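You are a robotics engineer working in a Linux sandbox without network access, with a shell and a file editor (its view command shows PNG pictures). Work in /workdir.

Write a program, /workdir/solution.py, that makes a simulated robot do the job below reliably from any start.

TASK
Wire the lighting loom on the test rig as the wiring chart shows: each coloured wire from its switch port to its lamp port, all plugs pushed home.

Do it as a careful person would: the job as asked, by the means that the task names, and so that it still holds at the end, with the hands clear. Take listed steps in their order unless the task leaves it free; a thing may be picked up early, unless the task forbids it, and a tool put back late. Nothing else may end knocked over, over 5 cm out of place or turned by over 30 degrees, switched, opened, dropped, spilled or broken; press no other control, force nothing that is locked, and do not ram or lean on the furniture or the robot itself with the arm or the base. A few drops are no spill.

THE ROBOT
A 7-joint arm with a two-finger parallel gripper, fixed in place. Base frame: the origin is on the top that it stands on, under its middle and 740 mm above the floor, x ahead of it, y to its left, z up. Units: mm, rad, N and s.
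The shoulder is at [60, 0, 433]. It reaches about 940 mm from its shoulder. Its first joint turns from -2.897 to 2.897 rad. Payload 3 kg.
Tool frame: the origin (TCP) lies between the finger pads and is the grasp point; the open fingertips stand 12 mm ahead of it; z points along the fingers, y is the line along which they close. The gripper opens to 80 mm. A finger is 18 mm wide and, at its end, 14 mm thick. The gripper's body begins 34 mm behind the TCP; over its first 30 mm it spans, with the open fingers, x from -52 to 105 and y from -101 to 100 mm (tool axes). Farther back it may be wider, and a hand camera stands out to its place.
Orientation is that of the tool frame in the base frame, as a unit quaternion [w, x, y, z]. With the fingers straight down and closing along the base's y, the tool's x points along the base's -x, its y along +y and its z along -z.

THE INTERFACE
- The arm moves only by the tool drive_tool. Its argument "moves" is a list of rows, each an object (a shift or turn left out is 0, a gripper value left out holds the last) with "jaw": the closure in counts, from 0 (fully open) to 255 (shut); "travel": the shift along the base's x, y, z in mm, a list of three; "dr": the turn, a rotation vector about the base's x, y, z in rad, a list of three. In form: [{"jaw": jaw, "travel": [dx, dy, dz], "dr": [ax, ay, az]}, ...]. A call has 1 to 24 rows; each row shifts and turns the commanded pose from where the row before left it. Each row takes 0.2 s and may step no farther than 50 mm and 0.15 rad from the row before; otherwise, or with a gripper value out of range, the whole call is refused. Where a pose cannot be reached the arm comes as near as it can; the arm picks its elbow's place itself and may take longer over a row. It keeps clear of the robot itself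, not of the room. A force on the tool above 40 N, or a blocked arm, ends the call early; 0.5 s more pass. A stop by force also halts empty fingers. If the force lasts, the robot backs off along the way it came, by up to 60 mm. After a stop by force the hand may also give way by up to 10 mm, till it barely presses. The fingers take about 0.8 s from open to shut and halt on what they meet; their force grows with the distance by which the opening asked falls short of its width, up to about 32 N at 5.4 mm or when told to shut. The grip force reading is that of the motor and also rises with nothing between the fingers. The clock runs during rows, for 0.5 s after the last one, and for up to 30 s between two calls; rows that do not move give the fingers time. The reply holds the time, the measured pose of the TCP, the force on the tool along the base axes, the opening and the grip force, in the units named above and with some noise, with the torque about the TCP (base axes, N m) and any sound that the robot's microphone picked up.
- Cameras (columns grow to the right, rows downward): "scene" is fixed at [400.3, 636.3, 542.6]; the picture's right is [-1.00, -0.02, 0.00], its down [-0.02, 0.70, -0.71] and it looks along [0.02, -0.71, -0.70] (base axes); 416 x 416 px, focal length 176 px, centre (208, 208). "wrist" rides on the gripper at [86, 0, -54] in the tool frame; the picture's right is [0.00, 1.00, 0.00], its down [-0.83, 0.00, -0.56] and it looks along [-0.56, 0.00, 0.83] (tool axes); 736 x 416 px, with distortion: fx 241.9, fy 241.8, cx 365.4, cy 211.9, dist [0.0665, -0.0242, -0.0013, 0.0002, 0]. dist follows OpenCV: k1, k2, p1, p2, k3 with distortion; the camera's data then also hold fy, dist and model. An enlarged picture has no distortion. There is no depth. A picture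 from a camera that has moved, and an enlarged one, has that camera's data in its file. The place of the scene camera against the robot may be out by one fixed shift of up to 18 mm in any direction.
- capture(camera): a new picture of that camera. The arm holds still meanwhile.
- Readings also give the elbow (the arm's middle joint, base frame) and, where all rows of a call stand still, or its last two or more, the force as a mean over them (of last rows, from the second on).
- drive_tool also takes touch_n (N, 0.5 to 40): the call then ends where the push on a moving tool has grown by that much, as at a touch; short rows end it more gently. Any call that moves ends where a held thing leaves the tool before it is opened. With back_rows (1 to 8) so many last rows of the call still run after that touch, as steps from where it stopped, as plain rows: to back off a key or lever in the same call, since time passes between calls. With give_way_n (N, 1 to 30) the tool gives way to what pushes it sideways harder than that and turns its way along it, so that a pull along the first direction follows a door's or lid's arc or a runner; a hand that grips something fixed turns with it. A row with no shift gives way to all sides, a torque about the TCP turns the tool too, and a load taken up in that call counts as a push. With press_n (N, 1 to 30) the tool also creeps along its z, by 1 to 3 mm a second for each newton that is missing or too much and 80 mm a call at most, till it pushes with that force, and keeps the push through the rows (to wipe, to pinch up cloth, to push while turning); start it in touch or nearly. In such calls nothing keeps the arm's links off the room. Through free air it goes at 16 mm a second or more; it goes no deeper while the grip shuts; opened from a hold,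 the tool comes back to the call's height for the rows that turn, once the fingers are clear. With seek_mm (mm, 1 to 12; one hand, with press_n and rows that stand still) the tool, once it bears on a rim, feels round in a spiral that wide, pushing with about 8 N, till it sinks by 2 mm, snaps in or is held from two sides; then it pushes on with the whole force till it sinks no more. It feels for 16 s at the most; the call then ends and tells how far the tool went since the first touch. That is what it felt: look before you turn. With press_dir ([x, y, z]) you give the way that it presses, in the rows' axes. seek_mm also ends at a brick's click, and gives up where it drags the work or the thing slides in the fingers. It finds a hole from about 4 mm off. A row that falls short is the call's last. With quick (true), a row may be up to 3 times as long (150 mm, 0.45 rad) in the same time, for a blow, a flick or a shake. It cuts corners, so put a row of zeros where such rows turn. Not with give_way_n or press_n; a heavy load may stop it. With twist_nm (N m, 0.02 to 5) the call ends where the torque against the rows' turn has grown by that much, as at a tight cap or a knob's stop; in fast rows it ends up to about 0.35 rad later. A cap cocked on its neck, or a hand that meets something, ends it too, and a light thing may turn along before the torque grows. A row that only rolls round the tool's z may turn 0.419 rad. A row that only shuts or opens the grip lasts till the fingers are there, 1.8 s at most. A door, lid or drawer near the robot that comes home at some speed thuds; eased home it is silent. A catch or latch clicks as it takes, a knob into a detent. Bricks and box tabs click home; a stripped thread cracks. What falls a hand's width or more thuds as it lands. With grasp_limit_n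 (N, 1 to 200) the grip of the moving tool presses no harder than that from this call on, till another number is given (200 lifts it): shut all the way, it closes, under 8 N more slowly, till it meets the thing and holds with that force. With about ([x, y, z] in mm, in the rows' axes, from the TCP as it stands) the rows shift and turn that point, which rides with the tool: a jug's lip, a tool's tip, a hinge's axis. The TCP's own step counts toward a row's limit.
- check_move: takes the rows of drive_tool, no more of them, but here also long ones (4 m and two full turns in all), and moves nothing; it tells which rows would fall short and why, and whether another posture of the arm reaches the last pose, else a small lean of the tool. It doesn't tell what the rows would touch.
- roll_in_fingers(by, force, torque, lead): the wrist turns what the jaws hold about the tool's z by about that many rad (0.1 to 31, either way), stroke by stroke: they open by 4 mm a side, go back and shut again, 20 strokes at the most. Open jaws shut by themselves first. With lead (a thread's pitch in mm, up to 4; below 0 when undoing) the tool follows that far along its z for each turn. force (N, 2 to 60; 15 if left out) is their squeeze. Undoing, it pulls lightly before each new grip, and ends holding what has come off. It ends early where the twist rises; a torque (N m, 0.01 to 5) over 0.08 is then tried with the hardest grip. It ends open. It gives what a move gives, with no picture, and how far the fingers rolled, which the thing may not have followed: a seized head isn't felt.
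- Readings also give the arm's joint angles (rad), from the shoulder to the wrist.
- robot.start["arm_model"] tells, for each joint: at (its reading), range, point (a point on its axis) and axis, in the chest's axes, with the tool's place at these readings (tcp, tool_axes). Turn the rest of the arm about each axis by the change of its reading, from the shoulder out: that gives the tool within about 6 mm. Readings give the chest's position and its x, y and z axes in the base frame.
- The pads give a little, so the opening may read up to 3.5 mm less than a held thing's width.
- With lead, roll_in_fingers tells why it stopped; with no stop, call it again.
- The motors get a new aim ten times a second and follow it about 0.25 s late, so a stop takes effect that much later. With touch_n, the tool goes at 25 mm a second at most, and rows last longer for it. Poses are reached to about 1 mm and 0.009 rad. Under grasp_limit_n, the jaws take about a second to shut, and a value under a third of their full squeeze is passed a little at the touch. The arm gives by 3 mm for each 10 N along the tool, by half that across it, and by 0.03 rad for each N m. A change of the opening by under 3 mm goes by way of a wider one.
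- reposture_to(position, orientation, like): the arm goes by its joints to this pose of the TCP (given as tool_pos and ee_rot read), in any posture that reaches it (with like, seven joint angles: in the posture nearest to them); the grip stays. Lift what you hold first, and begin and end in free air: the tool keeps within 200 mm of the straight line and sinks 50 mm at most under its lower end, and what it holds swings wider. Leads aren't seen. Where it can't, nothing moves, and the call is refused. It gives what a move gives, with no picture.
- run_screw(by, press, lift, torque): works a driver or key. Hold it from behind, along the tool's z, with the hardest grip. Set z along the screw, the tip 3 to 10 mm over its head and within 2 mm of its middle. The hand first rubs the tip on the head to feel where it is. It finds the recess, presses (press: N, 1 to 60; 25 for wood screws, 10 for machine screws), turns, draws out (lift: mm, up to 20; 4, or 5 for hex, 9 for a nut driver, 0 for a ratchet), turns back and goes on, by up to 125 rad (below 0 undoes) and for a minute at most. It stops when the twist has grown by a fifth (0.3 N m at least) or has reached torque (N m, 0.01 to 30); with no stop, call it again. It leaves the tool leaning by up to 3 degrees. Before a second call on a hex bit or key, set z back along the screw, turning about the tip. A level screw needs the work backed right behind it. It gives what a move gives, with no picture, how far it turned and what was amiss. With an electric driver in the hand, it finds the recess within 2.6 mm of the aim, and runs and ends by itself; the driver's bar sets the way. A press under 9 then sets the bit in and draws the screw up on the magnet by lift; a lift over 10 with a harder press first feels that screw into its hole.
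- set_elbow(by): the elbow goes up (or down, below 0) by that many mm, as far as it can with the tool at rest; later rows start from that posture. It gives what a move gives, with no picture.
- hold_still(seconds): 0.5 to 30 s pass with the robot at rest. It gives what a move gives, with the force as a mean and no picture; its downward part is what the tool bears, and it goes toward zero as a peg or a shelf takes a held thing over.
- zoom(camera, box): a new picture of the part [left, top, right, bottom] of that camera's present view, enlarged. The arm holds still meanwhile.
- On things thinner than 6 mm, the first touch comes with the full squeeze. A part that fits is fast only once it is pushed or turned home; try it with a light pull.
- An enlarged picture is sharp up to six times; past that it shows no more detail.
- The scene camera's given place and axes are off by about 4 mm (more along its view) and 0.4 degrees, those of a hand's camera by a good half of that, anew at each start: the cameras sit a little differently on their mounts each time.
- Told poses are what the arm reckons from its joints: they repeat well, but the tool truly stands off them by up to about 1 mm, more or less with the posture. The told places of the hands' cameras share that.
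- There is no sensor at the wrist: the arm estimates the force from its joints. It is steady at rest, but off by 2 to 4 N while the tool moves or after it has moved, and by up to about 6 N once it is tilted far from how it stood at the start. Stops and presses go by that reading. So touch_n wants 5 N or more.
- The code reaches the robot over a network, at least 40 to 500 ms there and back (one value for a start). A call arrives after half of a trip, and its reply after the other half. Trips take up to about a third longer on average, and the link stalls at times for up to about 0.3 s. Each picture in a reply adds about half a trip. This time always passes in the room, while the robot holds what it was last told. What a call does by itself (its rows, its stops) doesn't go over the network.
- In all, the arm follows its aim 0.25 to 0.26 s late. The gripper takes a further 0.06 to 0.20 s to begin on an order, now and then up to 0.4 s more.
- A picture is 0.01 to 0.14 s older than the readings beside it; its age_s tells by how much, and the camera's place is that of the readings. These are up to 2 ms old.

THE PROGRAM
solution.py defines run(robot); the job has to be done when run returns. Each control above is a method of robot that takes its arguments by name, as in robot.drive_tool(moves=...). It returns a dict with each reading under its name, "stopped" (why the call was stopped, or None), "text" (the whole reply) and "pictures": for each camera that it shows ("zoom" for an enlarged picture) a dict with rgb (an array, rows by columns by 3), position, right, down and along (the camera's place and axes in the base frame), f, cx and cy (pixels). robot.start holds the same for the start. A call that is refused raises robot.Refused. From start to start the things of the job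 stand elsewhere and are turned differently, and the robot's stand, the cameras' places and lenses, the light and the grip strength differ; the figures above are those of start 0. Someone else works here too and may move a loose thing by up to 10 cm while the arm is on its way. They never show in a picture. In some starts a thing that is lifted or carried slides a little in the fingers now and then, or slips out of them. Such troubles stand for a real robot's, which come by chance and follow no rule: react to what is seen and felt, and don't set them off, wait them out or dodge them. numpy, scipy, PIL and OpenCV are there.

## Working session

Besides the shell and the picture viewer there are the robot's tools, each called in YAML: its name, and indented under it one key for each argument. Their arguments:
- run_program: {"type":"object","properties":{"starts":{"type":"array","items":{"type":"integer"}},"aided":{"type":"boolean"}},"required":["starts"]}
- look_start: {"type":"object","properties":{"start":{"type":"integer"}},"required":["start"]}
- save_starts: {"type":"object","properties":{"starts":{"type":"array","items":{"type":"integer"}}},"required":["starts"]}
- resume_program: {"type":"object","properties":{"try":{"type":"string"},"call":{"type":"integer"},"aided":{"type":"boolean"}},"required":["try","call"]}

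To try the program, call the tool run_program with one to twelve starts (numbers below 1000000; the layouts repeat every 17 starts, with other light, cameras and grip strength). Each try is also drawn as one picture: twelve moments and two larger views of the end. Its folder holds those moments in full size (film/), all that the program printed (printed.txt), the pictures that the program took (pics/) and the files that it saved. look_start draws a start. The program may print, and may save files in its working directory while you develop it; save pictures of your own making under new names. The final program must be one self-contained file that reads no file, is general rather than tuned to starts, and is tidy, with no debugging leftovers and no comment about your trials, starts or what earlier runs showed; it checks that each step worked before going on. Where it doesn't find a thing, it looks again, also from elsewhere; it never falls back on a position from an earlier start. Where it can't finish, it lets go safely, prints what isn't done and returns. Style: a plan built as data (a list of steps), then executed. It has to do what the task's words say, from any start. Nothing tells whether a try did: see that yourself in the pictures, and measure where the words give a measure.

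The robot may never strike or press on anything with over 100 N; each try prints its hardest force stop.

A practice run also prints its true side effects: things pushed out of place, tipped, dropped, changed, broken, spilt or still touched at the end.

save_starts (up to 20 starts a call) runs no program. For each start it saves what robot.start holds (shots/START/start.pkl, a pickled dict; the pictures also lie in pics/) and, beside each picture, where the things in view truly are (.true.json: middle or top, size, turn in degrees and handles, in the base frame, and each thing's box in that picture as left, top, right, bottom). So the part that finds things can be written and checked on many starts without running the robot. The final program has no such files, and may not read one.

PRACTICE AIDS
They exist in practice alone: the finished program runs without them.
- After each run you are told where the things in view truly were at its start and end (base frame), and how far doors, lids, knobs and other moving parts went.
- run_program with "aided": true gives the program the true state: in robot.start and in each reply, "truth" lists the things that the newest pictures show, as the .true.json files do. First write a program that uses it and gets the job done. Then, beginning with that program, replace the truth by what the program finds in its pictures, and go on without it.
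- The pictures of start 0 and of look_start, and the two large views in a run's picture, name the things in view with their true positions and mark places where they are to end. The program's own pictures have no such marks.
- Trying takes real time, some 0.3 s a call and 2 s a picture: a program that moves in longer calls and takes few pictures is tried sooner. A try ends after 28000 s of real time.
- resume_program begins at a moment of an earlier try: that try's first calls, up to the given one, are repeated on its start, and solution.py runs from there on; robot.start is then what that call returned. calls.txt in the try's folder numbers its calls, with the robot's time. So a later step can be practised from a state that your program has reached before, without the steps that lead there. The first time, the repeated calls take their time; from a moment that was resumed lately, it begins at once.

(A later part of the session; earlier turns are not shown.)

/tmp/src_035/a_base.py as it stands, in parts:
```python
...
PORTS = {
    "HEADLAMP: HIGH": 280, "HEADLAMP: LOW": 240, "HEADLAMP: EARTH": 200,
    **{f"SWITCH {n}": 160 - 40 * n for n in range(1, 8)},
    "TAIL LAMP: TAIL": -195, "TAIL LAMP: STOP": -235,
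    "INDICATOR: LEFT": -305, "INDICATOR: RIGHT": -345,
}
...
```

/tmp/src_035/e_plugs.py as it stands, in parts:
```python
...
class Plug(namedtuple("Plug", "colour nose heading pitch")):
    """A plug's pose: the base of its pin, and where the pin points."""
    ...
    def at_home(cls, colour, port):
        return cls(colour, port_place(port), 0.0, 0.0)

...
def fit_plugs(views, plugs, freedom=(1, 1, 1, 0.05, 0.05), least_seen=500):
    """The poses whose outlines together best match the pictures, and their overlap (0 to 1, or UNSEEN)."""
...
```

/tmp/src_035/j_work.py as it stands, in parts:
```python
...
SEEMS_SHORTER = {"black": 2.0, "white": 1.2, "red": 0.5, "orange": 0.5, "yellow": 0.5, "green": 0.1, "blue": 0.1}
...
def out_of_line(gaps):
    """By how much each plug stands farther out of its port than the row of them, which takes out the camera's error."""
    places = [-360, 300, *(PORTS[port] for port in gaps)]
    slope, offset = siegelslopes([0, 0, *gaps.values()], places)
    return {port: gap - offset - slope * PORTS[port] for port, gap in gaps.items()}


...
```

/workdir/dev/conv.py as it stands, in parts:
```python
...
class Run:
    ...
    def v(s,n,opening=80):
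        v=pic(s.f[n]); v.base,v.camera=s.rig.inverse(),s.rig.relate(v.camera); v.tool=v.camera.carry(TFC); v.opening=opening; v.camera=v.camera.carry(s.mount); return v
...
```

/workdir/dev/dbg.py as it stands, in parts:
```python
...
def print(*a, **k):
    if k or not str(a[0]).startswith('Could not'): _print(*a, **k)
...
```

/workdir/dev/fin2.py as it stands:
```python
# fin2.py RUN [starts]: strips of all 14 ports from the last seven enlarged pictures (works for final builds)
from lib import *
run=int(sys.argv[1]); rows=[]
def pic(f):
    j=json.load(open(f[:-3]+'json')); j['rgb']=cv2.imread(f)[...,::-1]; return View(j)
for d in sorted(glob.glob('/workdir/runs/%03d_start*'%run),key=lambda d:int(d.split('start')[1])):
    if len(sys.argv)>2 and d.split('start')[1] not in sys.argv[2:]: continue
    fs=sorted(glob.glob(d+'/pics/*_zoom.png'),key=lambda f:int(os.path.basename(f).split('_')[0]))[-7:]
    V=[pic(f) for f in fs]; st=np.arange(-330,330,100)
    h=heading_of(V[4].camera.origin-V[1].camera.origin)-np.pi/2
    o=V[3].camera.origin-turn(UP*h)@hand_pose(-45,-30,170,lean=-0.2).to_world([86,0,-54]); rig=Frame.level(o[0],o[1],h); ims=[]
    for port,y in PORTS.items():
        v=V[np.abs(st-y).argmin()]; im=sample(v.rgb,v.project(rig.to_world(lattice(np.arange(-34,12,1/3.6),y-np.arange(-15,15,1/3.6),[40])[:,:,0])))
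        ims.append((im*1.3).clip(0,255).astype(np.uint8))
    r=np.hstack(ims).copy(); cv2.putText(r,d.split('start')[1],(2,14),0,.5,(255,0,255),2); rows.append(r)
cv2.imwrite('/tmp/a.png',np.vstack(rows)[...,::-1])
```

View /tmp/a.png

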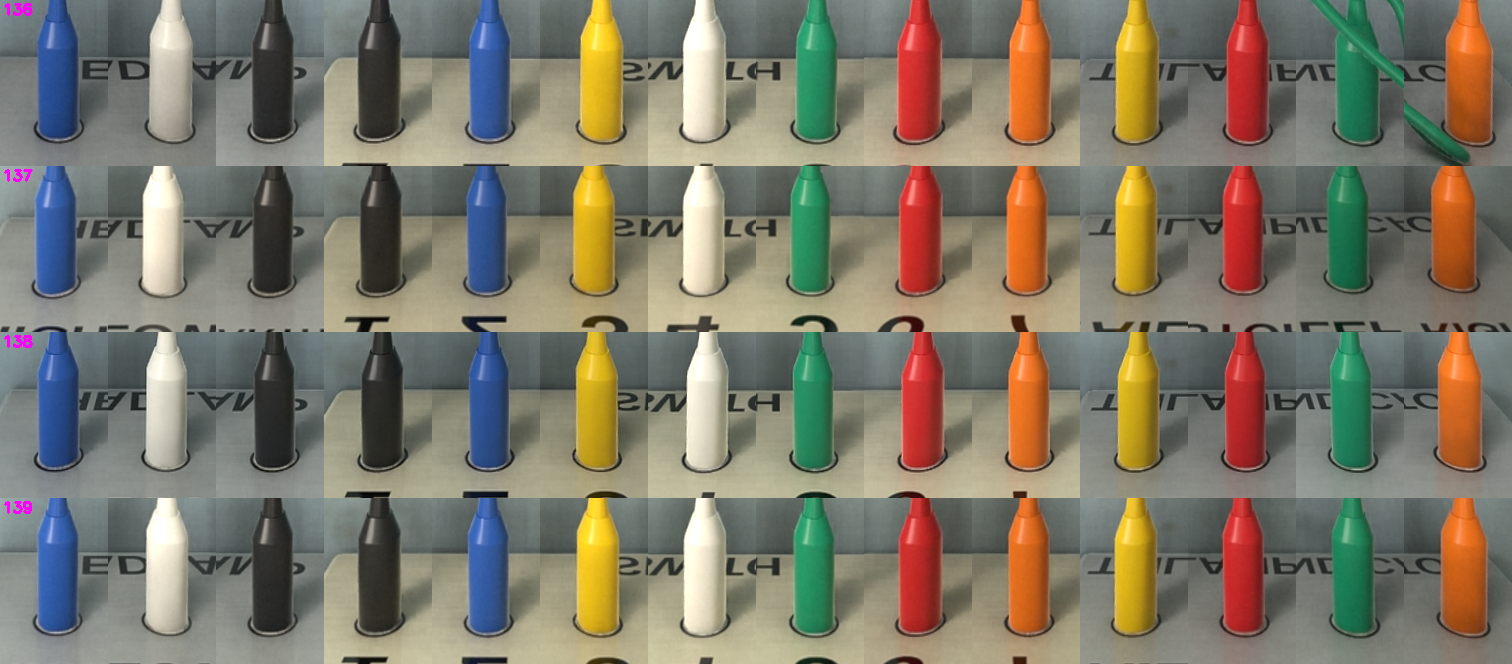

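View /workdir/runs/035_start136/film.png

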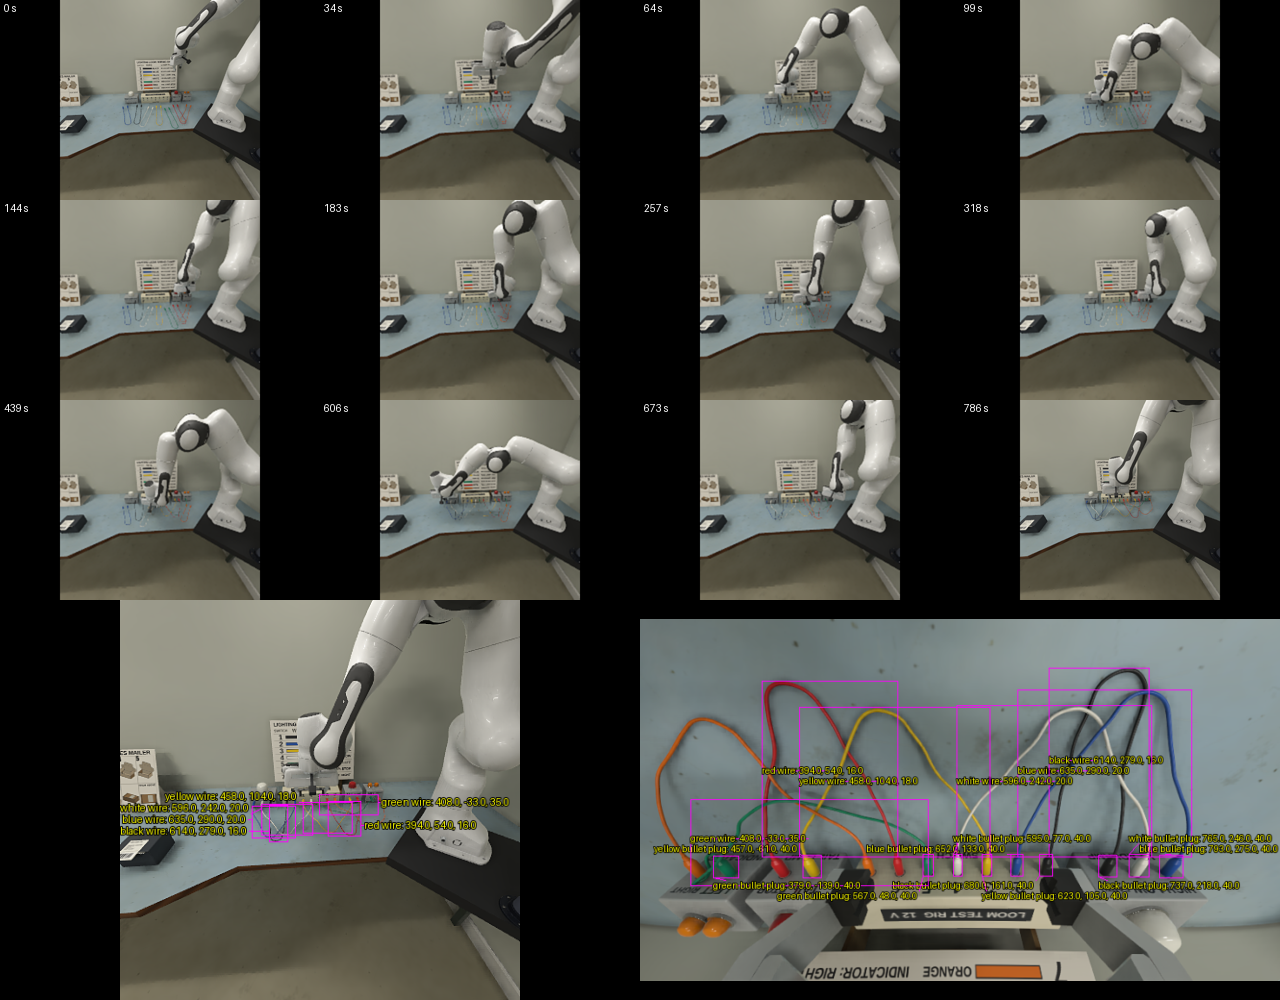

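run_program:
  starts: [140,141,142,143,144,145,146,147]

```text
start 140: the program ran to its end; ended at 746 s after 484 calls; force stops 0; side effects: none; picture: runs/036_start140/film.png
truly, at the start (base frame, mm): blue wire middle [416.0, 486.0, 0.0]; blue bullet plug middle [541.0, 429.0, 6.0], turned -130.0 degrees; blue bullet plug middle [507.0, 396.0, 6.0], turned -110.0 degrees; black wire middle [645.0, 475.0, 2.0]; black bullet plug middle [685.0, 346.0, 6.0], turned -171.0 degrees; black bullet plug middle [644.0, 340.0, 6.0], turned -172.0 degrees; white wire middle [505.0, 384.0, 2.0]; white bullet plug middle [609.0, 297.0, 6.0], turned -141.0 degrees; white bullet plug middle [576.0, 271.0, 6.0], turned -139.0 degrees; yellow wire middle [398.0, 258.0, 2.0]; yellow bullet plug middle [523.0, 208.0, 6.0], turned -121.0 degrees; yellow bullet plug middle [502.0, 172.0, 6.0], turned -121.0 degrees; green wire middle [314.0, 302.0, 3.0]; green bullet plug middle [411.0, 209.0, 6.0], turned -143.0 degrees; green bullet plug middle [377.0, 183.0, 6.0], turned -142.0 degrees; red wire middle [319.0, 212.0, 2.0]
truly, at the end (base frame, mm): blue wire middle [597.0, 392.0, 18.0]; blue bullet plug middle [758.0, 381.0, 40.0], turned -136.0 degrees; blue bullet plug middle [616.0, 239.0, 40.0], turned -135.0 degrees; black wire middle [578.0, 382.0, 17.0]; black bullet plug middle [701.0, 324.0, 40.0], turned -135.0 degrees; black bullet plug middle [644.0, 268.0, 40.0], turned -135.0 degrees; white wire middle [562.0, 350.0, 19.0]; white bullet plug middle [729.0, 353.0, 40.0], turned -135.0 degrees; white bullet plug middle [560.0, 183.0, 40.0], turned -135.0 degrees; yellow wire middle [421.0, 208.0, 18.0]; yellow bullet plug middle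 [588.0, 211.0, 40.0], turned -135.0 degrees; yellow bullet plug middle [422.0, 45.0, 40.0], turned -135.0 degrees; green wire middle [359.0, 135.0, 20.0]; green bullet plug middle [531.0, 154.0, 40.0], turned -135.0 degrees; green bullet plug middle [344.0, -33.0, 40.0], turned -135.0 degrees; red wire middle [349.0, 145.0, 16.0]
All seven wires are plugged in as the chart shows.

start 141: the program ran to its end; ended at 732 s after 495 calls; force stops 0; side effects: none; picture: runs/036_start141/film.png
truly, at the start (base frame, mm): blue wire middle [814.0, 27.0, 2.0]; blue bullet plug middle [858.0, -101.0, 6.0], turned -170.0 degrees; blue bullet plug middle [816.0, -108.0, 6.0], turned -170.0 degrees; black wire middle [749.0, 86.0, 3.0]; black bullet plug middle [746.0, -55.0, 6.0], turned 173.0 degrees; black bullet plug middle [720.0, -36.0, 6.0], turned 180.0 degrees; white wire middle [682.0, 8.0, 2.0]; white bullet plug middle [674.0, -123.0, 6.0], turned 173.0 degrees; white bullet plug middle [631.0, -119.0, 6.0], turned 166.0 degrees; yellow wire middle [547.0, 66.0, 2.0]; yellow bullet plug middle [580.0, -67.0, 6.0], turned -167.0 degrees; yellow bullet plug middle [538.0, -65.0, 6.0], turned -177.0 degrees; green wire middle [454.0, 0.0, 3.0]; green bullet plug middle [481.0, -129.0, 6.0], turned -170.0 degrees; green bullet plug middle [439.0, -136.0, 6.0], turned -170.0 degrees; red wire middle [476.0, 112.0, 2.0]
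truly, at the end (base frame, mm): blue wire middle [758.0, -45.0, 18.0]; blue bullet plug middle [855.0, -166.0, 40.0], turned 180.0 degrees; blue bullet plug middle [655.0, -166.0, 40.0], turned 180.0 degrees; black wire middle [719.0, -38.0, 18.0]; black bullet plug middle [775.0, -166.0, 40.0], turned 180.0 degrees; black bullet plug middle [695.0, -167.0, 40.0], turned 180.0 degrees; white wire middle [672.0, -78.0, 18.0]; white bullet plug middle [815.0, -166.0, 40.0], turned -179.0 degrees; white bullet plug middle [575.0, -166.0, 40.0], turned 180.0 degrees; yellow wire middle [492.0, -51.0, 19.0]; yellow bullet plug middle [615.0, -166.0, 40.0], turned -180.0 degrees; yellow bullet plug middle [380.0, -166.0, 40.0], turned -180.0 degrees; green wire middle [404.0, -56.0, 17.0]; green bullet plug middle [535.0, -167.0, 40.0], turned -180.0 degrees; green bullet plug middle [270.0, -166.0, 40.0], turned 180.0 degrees; red wire middle [417.0, -41.0, 17.0]
All seven wires are plugged in as the chart shows.

start 142: the program ran to its end; ended at 1285 s after 761 calls; force stops 0; side effects: none; picture: runs/036_start142/film.png
truly, at the start (base frame, mm): blue wire middle [614.0, 436.0, 2.0]; blue bullet plug middle [732.0, 372.0, 6.0], turned -128.0 degrees; blue bullet plug middle [706.0, 338.0, 6.0], turned -128.0 degrees; black wire middle [510.0, 368.0, 2.0]; black bullet plug middle [639.0, 330.0, 6.0], turned -118.0 degrees; black bullet plug middle [621.0, 291.0, 6.0], turned -118.0 degrees; white wire middle [475.0, 335.0, 3.0]; white bullet plug middle [583.0, 253.0, 6.0], turned -130.0 degrees; white bullet plug middle [552.0, 228.0, 6.0], turned -139.0 degrees; yellow wire middle [439.0, 296.0, 4.0]; yellow bullet plug middle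 [529.0, 220.0, 6.0], turned -150.0 degrees; yellow bullet plug middle [531.0, 188.0, 6.0], turned -147.0 degrees; green wire middle [440.0, 243.0, 3.0]; green bullet plug middle [481.0, 125.0, 6.0], turned -177.0 degrees; green bullet plug middle [454.0, 102.0, 6.0], turned -162.0 degrees; red wire middle [321.0, 147.0, 2.0]
truly, at the end (base frame, mm): blue wire middle [636.0, 361.0, 19.0]; blue bullet plug middle [793.0, 345.0, 40.0], turned -135.0 degrees; blue bullet plug middle [652.0, 204.0, 40.0], turned -135.0 degrees; black wire middle [623.0, 358.0, 16.0]; black bullet plug middle [737.0, 289.0, 40.0], turned -135.0 degrees; black bullet plug middle [680.0, 232.0, 40.0], turned -135.0 degrees; white wire middle [598.0, 249.0, 34.0]; white bullet plug middle [595.0, 147.0, 40.0], turned -135.0 degrees; white bullet plug middle [764.0, 318.0, 40.0], turned -135.0 degrees; yellow wire middle [465.0, 149.0, 21.0]; yellow bullet plug middle [457.0, 10.0, 40.0], turned -135.0 degrees; yellow bullet plug middle [623.0, 176.0, 40.0], turned -135.0 degrees; green wire middle [435.0, 116.0, 24.0]; green bullet plug middle [566.0, 120.0, 40.0], turned -135.0 degrees; green bullet plug middle [379.0, -68.0, 40.0], turned -135.0 degrees; red wire middle [420.0, 114.0, 16.0]
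Could not lead the yellow wire from SWITCH 3 to TAIL LAMP: TAIL: the plug did not snap home.
Could not lead the white wire from SWITCH 4 to HEADLAMP: LOW: the fingers missed the white plug.
Could not lead the white wire from SWITCH 4 to HEADLAMP: LOW: a finger came down on something.
Could not lead the white wire from SWITCH 4 to HEADLAMP: LOW: the plug did not snap home.
All seven wires are plugged in as the chart shows.

start 143: the program ran to its end; ended at 905 s after 583 calls; force stops 0; side effects: none; picture: runs/036_start143/film.png
truly, at the start (base frame, mm): blue wire middle [546.0, 438.0, 2.0]; blue bullet plug middle [653.0, 356.0, 6.0], turned -136.0 degrees; blue bullet plug middle [623.0, 327.0, 6.0], turned -136.0 degrees; black wire middle [468.0, 362.0, 2.0]; black bullet plug middle [564.0, 273.0, 6.0], turned -153.0 degrees; black bullet plug middle [530.0, 239.0, 6.0], turned -141.0 degrees; white wire middle [605.0, 304.0, 3.0]; white bullet plug middle [645.0, 179.0, 6.0], turned -168.0 degrees; white bullet plug middle [603.0, 171.0, 6.0], turned -168.0 degrees; yellow wire middle [512.0, 252.0, 2.0]; yellow bullet plug middle [572.0, 130.0, 6.0], turned -163.0 degrees; yellow bullet plug middle [531.0, 121.0, 6.0], turned -160.0 degrees; green wire middle [411.0, 193.0, 3.0]; green bullet plug middle [497.0, 86.0, 6.0], turned -147.0 degrees; green bullet plug middle [482.0, 87.0, 6.0], turned -145.0 degrees; red wire middle [391.0, 135.0, 3.0]
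truly, at the end (base frame, mm): blue wire middle [637.0, 292.0, 20.0]; blue bullet plug middle [793.0, 275.0, 40.0], turned -135.0 degrees; blue bullet plug middle [652.0, 133.0, 40.0], turned -135.0 degrees; black wire middle [617.0, 282.0, 17.0]; black bullet plug middle [736.0, 218.0, 40.0], turned -135.0 degrees; black bullet plug middle [680.0, 162.0, 40.0], turned -135.0 degrees; white wire middle [597.0, 246.0, 19.0]; white bullet plug middle [765.0, 246.0, 40.0], turned -135.0 degrees; white bullet plug middle [595.0, 77.0, 40.0], turned -135.0 degrees; yellow wire middle [459.0, 106.0, 19.0]; yellow bullet plug middle [623.0, 105.0, 40.0], turned -135.0 degrees; yellow bullet plug middle [457.0, -61.0, 40.0], turned -135.0 degrees; green wire middle [385.0, 20.0, 21.0]; green bullet plug middle [567.0, 48.0, 40.0], turned -135.0 degrees; green bullet plug middle [379.0, -139.0, 40.0], turned -135.0 degrees; red wire middle [407.0, 62.0, 14.0]
Could not lead the green wire from SWITCH 5 to INDICATOR: LEFT: the fingers missed the green plug.
Could not lead the black wire from SWITCH 1 to HEADLAMP: EARTH: the pin missed its hole.
All seven wires are plugged in as the chart shows.

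start 144: the program ran to its end; ended at 1096 s after 718 calls; force stops 0; side effects: none; picture: runs/036_start144/film.png
truly, at the start (base frame, mm): blue wire middle [694.0, 461.0, 2.0]; blue bullet plug middle [757.0, 342.0, 6.0], turned -161.0 degrees; blue bullet plug middle [717.0, 328.0, 6.0], turned -161.0 degrees; black wire middle [541.0, 377.0, 3.0]; black bullet plug middle [658.0, 310.0, 6.0], turned -130.0 degrees; black bullet plug middle [632.0, 277.0, 6.0], turned -131.0 degrees; white wire middle [608.0, 330.0, 3.0]; white bullet plug middle [695.0, 229.0, 6.0], turned -145.0 degrees; white bullet plug middle [660.0, 205.0, 6.0], turned -145.0 degrees; yellow wire middle [433.0, 180.0, 3.0]; yellow bullet plug middle [571.0, 164.0, 6.0], turned -102.0 degrees; yellow bullet plug middle [550.0, 128.0, 6.0], turned -107.0 degrees; green wire middle [346.0, 148.0, 4.0]; green bullet plug middle [459.0, 120.0, 6.0], turned -123.0 degrees; green bullet plug middle [478.0, 86.0, 6.0], turned -113.0 degrees; red wire middle [358.0, 102.0, 2.0]
truly, at the end (base frame, mm): blue wire middle [672.0, 327.0, 20.0]; blue bullet plug middle [828.0, 310.0, 40.0], turned -135.0 degrees; blue bullet plug middle [687.0, 169.0, 40.0], turned -135.0 degrees; black wire middle [648.0, 313.0, 17.0]; black bullet plug middle [772.0, 253.0, 40.0], turned -135.0 degrees; black bullet plug middle [715.0, 197.0, 40.0], turned -135.0 degrees; white wire middle [631.0, 276.0, 18.0]; white bullet plug middle [800.0, 282.0, 40.0], turned -135.0 degrees; white bullet plug middle [630.0, 112.0, 40.0], turned -135.0 degrees; yellow wire middle [509.0, 115.0, 21.0]; yellow bullet plug middle [659.0, 140.0, 40.0], turned 45.0 degrees; yellow bullet plug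 middle [492.0, -26.0, 40.0], turned 45.0 degrees; green wire middle [438.0, 68.0, 16.0]; green bullet plug middle [602.0, 84.0, 40.0], turned -135.0 degrees; green bullet plug middle [415.0, -104.0, 40.0], turned -135.0 degrees; red wire middle [423.0, 59.0, 15.0]
Could not lead the green wire from SWITCH 5 to INDICATOR: LEFT: the hand was stopped on its way.
Could not lead the yellow wire from SWITCH 3 to TAIL LAMP: TAIL: the fingers missed the yellow plug.
Could not lead the blue wire from SWITCH 2 to HEADLAMP: HIGH: the hand was stopped on its way.
All seven wires are plugged in as the chart shows.

start 145: the program ran to its end; ended at 1108 s after 544 calls; force stops 1, the hardest at 40 N; side effects: none; picture: runs/036_start145/film.png
truly, at the start (base frame, mm): blue wire middle [544.0, 446.0, 3.0]; blue bullet plug middle [683.0, 434.0, 6.0], turned -103.0 degrees; blue bullet plug middle [664.0, 398.0, 6.0], turned -107.0 degrees; black wire middle [592.0, 378.0, 4.0]; black bullet plug middle [712.0, 319.0, 6.0], turned -130.0 degrees; black bullet plug middle [687.0, 283.0, 6.0], turned -124.0 degrees; white wire middle [575.0, 348.0, 3.0]; white bullet plug middle [632.0, 226.0, 6.0], turned -159.0 degrees; white bullet plug middle [592.0, 214.0, 6.0], turned -165.0 degrees; yellow wire middle [463.0, 312.0, 2.0]; yellow bullet plug middle [539.0, 201.0, 6.0], turned -155.0 degrees; yellow bullet plug middle [501.0, 183.0, 6.0], turned -155.0 degrees; green wire middle [359.0, 171.0, 2.0]; green bullet plug middle [486.0, 126.0, 6.0], turned -119.0 degrees; green bullet plug middle [466.0, 89.0, 6.0], turned -119.0 degrees; red wire middle [304.0, 94.0, 2.0]
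truly, at the end (base frame, mm): blue wire middle [636.0, 361.0, 19.0]; blue bullet plug middle [793.0, 345.0, 40.0], turned -135.0 degrees; blue bullet plug middle [652.0, 204.0, 40.0], turned -135.0 degrees; black wire middle [620.0, 344.0, 15.0]; black bullet plug middle [737.0, 289.0, 40.0], turned -135.0 degrees; black bullet plug middle [680.0, 232.0, 40.0], turned -135.0 degrees; white wire middle [606.0, 309.0, 20.0]; white bullet plug middle [765.0, 317.0, 40.0], turned -135.0 degrees; white bullet plug middle [595.0, 147.0, 40.0], turned -135.0 degrees; yellow wire middle [459.0, 176.0, 19.0]; yellow bullet plug middle [623.0, 176.0, 40.0], turned -135.0 degrees; yellow bullet plug middle [457.0, 9.0, 40.0], turned -135.0 degrees; green wire middle [392.0, 95.0, 18.0]; green bullet plug middle [567.0, 119.0, 40.0], turned -135.0 degrees; green bullet plug middle [379.0, -68.0, 40.0], turned -135.0 degrees; red wire middle [405.0, 130.0, 14.0]
Could not lead the orange wire from SWITCH 7 to INDICATOR: RIGHT: the fingers missed the orange plug.
All seven wires are plugged in as the chart shows.

start 146: the program ran to its end; ended at 789 s after 475 calls; force stops 0; side effects: none; picture: runs/036_start146/film.png
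truly, at the start (base frame, mm): blue wire middle [588.0, 413.0, 3.0]; blue bullet plug middle [709.0, 351.0, 6.0], turned -127.0 degrees; blue bullet plug middle [683.0, 319.0, 6.0], turned -127.0 degrees; black wire middle [662.0, 377.0, 2.0]; black bullet plug middle [721.0, 256.0, 6.0], turned -162.0 degrees; black bullet plug middle [681.0, 243.0, 6.0], turned -162.0 degrees; white wire middle [453.0, 284.0, 2.0]; white bullet plug middle [568.0, 213.0, 6.0], turned -131.0 degrees; white bullet plug middle [540.0, 181.0, 6.0], turned -131.0 degrees; yellow wire middle [446.0, 180.0, 2.0]; yellow bullet plug middle [565.0, 117.0, 6.0], turned -127.0 degrees; yellow bullet plug middle [539.0, 83.0, 6.0], turned -127.0 degrees; green wire middle [368.0, 133.0, 2.0]; green bullet plug middle [488.0, 73.0, 6.0], turned -125.0 degrees; green bullet plug middle [465.0, 39.0, 6.0], turned -129.0 degrees; red wire middle [314.0, 127.0, 3.0]
truly, at the end (base frame, mm): blue wire middle [638.0, 293.0, 18.0]; blue bullet plug middle [792.0, 275.0, 40.0], turned -135.0 degrees; blue bullet plug middle [652.0, 134.0, 40.0], turned -136.0 degrees; black wire middle [633.0, 293.0, 15.0]; black bullet plug middle [737.0, 218.0, 40.0], turned -135.0 degrees; black bullet plug middle [680.0, 162.0, 40.0], turned -135.0 degrees; white wire middle [597.0, 243.0, 20.0]; white bullet plug middle [765.0, 246.0, 40.0], turned -135.0 degrees; white bullet plug middle [595.0, 77.0, 40.0], turned -135.0 degrees; yellow wire middle [459.0, 105.0, 18.0]; yellow bullet plug middle [623.0, 105.0, 40.0], turned -135.0 degrees; yellow bullet plug middle [457.0, -61.0, 40.0], turned -135.0 degrees; green wire middle [407.0, -38.0, 37.0]; green bullet plug middle [566.0, 48.0, 40.0], turned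 -135.0 degrees; green bullet plug middle [379.0, -139.0, 40.0], turned -135.0 degrees; red wire middle [394.0, 51.0, 14.0]
All seven wires are plugged in as the chart shows.

start 147: the program ran to its end; ended at 903 s after 501 calls; force stops 0; side effects: none; picture: runs/036_start147/film.png
truly, at the start (base frame, mm): blue wire middle [557.0, -531.0, 2.0]; blue bullet plug middle [471.0, -634.0, 6.0], turned 131.0 degrees; blue bullet plug middle [444.0, -603.0, 6.0], turned 131.0 degrees; black wire middle [482.0, -509.0, 2.0]; black bullet plug middle [379.0, -597.0, 6.0], turned 122.0 degrees; black bullet plug middle [357.0, -561.0, 6.0], turned 122.0 degrees; white wire middle [379.0, -380.0, 3.0]; white bullet plug middle [347.0, -511.0, 6.0], turned 161.0 degrees; white bullet plug middle [309.0, -495.0, 6.0], turned 156.0 degrees; yellow wire middle [320.0, -373.0, 2.0]; green wire middle [246.0, -244.0, 3.0]; red wire middle [217.0, -203.0, 3.0]; orange wire middle [173.0, -182.0, 4.0]
truly, at the end (base frame, mm): blue wire middle [435.0, -569.0, 19.0]; blue bullet plug middle [417.0, -722.0, 40.0], turned 135.0 degrees; blue bullet plug middle [275.0, -581.0, 40.0], turned 134.0 degrees; black wire middle [420.0, -543.0, 16.0]; black bullet plug middle [360.0, -666.0, 40.0], turned 135.0 degrees; black bullet plug middle [303.0, -609.0, 40.0], turned 135.0 degrees; white wire middle [385.0, -526.0, 21.0]; white bullet plug middle [388.0, -694.0, 40.0], turned 135.0 degrees; white bullet plug middle [218.0, -524.0, 40.0], turned 135.0 degrees; yellow wire middle [245.0, -385.0, 19.0]; yellow bullet plug middle [247.0, -552.0, 40.0], turned 135.0 degrees; yellow bullet plug middle [80.0, -386.0, 40.0], turned 135.0 degrees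; green wire middle [174.0, -322.0, 17.0]; green bullet plug middle [190.0, -496.0, 40.0], turned 135.0 degrees; green bullet plug middle [3.0, -309.0, 40.0], turned 135.0 degrees; red wire middle [193.0, -326.0, 14.0]
All seven wires are plugged in as the chart shows.
```

```bash
cd /workdir/dev; python3 fin2.py 36; cmp ../solution.py /tmp/final_035.py && echo same
```

```text
same
```

View /tmp/a.png

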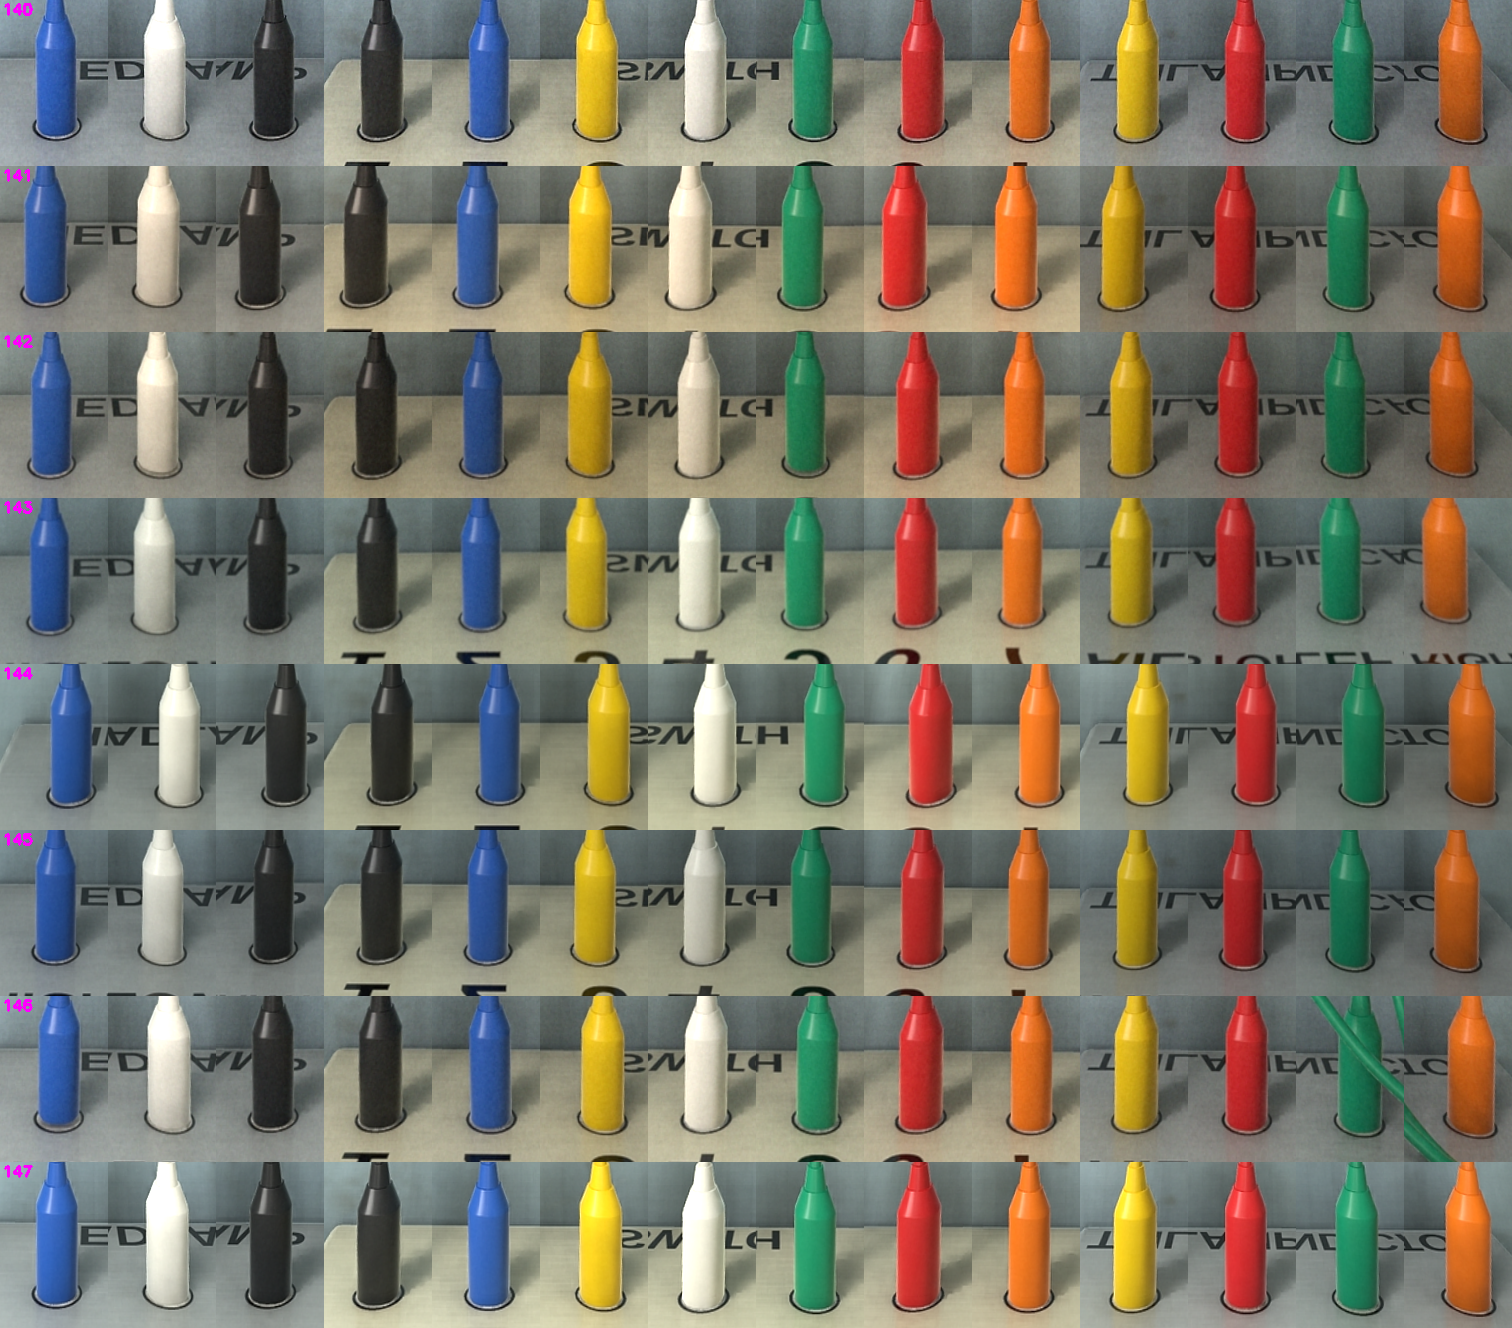

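```bash
cd /workdir; ls runs/036_start146 runs/036_start146/film | head -60; cat dev/conv.py; cat dev/gaps.py
```

```text
runs/036_start146:
calls.txt
film
film.png
pics
printed.txt
solution.py

runs/036_start146/film:
00_0s.png
01_23s.png
02_70s.png
03_94s.png
04_138s.png
05_172s.png
06_258s.png
07_319s.png
08_441s.png
09_550s.png
10_723s.png
11_789s.png
# conv.py RUN START: makes vNNN.pk-like views from a final build's pics (numbered as the pics), with calibration redone
from lib import *
def pic(f):
    j=json.load(open(f[:-3]+'json')); j['rgb']=cv2.imread(f)[...,::-1]; return View(j)
def num(f): return int(os.path.basename(f).split('_')[0])
TFC=Frame([86,0,-54],Rotation.from_matrix(np.array([[0,1,0],[-0.829,0,-0.559],[-0.559,0,0.829]]).T).as_matrix()).inverse()
class Run:
    def __init__(s,r):
        s.d=rundir(r); s.f={num(f):f for f in glob.glob(s.d+'/pics/*.png') if 'scene' not in f}
        s.z=sorted(n for n in s.f if 'zoom' in s.f[n]); s.w=sorted(n for n in s.f if 'wrist' in s.f[n])
        V=[pic(s.f[n]) for n in s.z[-7:]]
        h=heading_of(V[4].camera.origin-V[1].camera.origin)-np.pi/2
        o=V[3].camera.origin-turn(UP*h)@hand_pose(-45,-30,170,lean=-0.2).to_world([86,0,-54]); s.rig=Frame.level(o[0],o[1],h); s.mount=Frame.level(0,0,0)
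        views=[s.v(n) for n in [n for n in s.w if n<s.z[0]][-6:]]
        c,m,e=fit_ports([(v,p) for v in views if len(p:=find_ports(v,10))>3],True); s.rig=s.rig.carry(c); s.mount=m; s.err=e
    def v(s,n,opening=80):
        v=pic(s.f[n]); v.base,v.camera=s.rig.inverse(),s.rig.relate(v.camera); v.tool=v.camera.carry(TFC); v.opening=opening; v.camera=v.camera.carry(s.mount); return v
    def triples(s):
        out=[]
        pos={n:s.rig.to_local(json.load(open(s.f[n][:-3]+'json'))['position']) for n in s.w}
        for a,b,c in zip(s.w,s.w[1:],s.w[2:]):
            if np.linalg.norm(pos[b]-pos[a]-[-65,60,0])<8 and np.linalg.norm(pos[c]-pos[b]-[65,60,0])<8: out.append((a,b,c))
        return out
import glob,re,sys,numpy as np
from scipy.stats import siegelslopes, theilslopes
PORTS = {"HEADLAMP: HIGH": 280, "HEADLAMP: LOW": 240, "HEADLAMP: EARTH": 200, **{f"SWITCH {n}": 160 - 40 * n for n in range(1, 8)},"TAIL LAMP: TAIL": -195, "TAIL LAMP: STOP": -235,"INDICATOR: LEFT": -305, "INDICATOR: RIGHT": -345}
np.set_printoptions(precision=1,suppress=True,linewidth=200,formatter={'float':lambda x:'%5.1f'%x})
R=[]
for run in sys.argv[1:]:
  for f in sorted(glob.glob('/workdir/runs/%03d_*/log.txt'%int(run))):
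    d={}
    for l in open(f):
        m=re.search(r'\] check (.*?) (-?[01]\.\d+) \[\s*(\S+)',l)
        if m: d[m[1]]=-float(m[3])
    y=np.array([PORTS[p] for p in PORTS if p in d]); g=np.array([d[p] for p in PORTS if p in d])
    s,i=siegelslopes(g,y)[:2]; r=g-s*y-i
    print(f.split('/')[3].ljust(13),r,'%5.1f %5.1f'%(s*300,i))
    if len(r)==14:R.append(r)
print(' '*13,np.median(R,0)); print(' '*13,np.std(R,0))
```

```bash
cd /workdir/dev; cat > gaps2.py <<'E'
from conv import *
np.set_printoptions(precision=1,suppress=True,linewidth=200,formatter={'float':lambda x:'%5.1f'%x})
st=np.arange(-330,330,100)
for run in sys.argv[1:]:
  for d in sorted(glob.glob('/workdir/runs/%03d_start*'%int(run))):
    r=Run('%s:%s'%(run,d.split('start')[1])); P=[r.v(n) for n in r.z[-7:]]; g={}
    col=dict(zip(PORTS,'blue white black black blue yellow white green red orange yellow red green orange'.split()))
    for port in PORTS:
        views=[P[k] for k in np.argsort(np.abs(st-PORTS[port]))[:2]]
        (p,),l=fit_plugs(views,[Plug.at_home(col[port],port)],freedom=(1,1,0,0,0)); g[port]=SEEMS_SHORTER[col[port]]-p.nose[0]
    print(d.split('/')[-1],np.array(list(out_of_line(g).values())),'err %.2f'%r.err, len(r.z))
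E
python3 gaps2.py 35 36
```

```text
035_start136 [  0.0   0.4  -0.0  -0.0   0.0   0.1   0.2  -0.1   0.1  -0.3  -0.0  -0.1   0.3  -0.0] err 0.13 23
035_start137 [ -0.1   0.1  -0.0  -0.0  -0.1  -0.1   0.2  -0.2   0.1  -0.3   0.1   0.2   0.2   0.5] err 0.07 24
035_start138 [  0.1  -0.4   0.1  -0.0  -0.0  -0.2   0.0  -0.2   0.0  -0.4   0.0  -0.2   0.0   0.2] err 0.05 22
035_start139 [  0.1  -0.2   0.1  -0.0  -0.1  -0.2  -0.2  -0.2   0.0  -0.3   0.2   0.1   0.0   0.1] err 0.06 22
036_start140 [ -0.0   0.1   0.1   0.4  -0.1  -0.1   0.1  -0.0   0.0  -0.2   0.4  -0.2  -0.1   0.2] err 0.06 22
036_start141 [ -0.1  -0.1  -0.0   0.3  -0.1   0.0   0.3  -0.3   0.1  -0.4   0.1  -0.2  -0.1   0.1] err 0.14 22
036_start142 [ -0.1   0.5  -0.1   0.0  -0.1   0.3   0.3   0.4  -0.0  -0.1   0.2  -0.1   0.2   0.2] err 0.07 26
036_start143 [  0.1   0.3  -0.2  -0.4  -0.0  -0.1   0.0  -0.2  -0.1  -0.2   0.1   0.3   0.0   0.5] err 0.22 30
036_start144 [ -0.5   0.2  -0.5   0.0  -0.3   0.1   0.8  -0.2   0.0  -0.1  -0.0  -0.0   0.1   0.2] err 0.36 29
036_start145 [ -0.2   0.2  -0.0   0.3   0.0   0.3   0.2  -0.1   0.1  -0.3  -0.1  -0.1  -0.0   0.1] err 0.12 23
036_start146 [  0.7   0.0  -0.0  -0.2   0.1  -0.2   0.2  -0.2  -0.2  -0.5   0.0  -0.2   0.2   0.2] err 0.10 23
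036_start147 [  0.0   0.6  -0.0  -0.0  -0.0  -0.4  -0.0  -0.4  -0.3  -0.5   0.2   0.3   0.4   0.2] err 0.09 22
```

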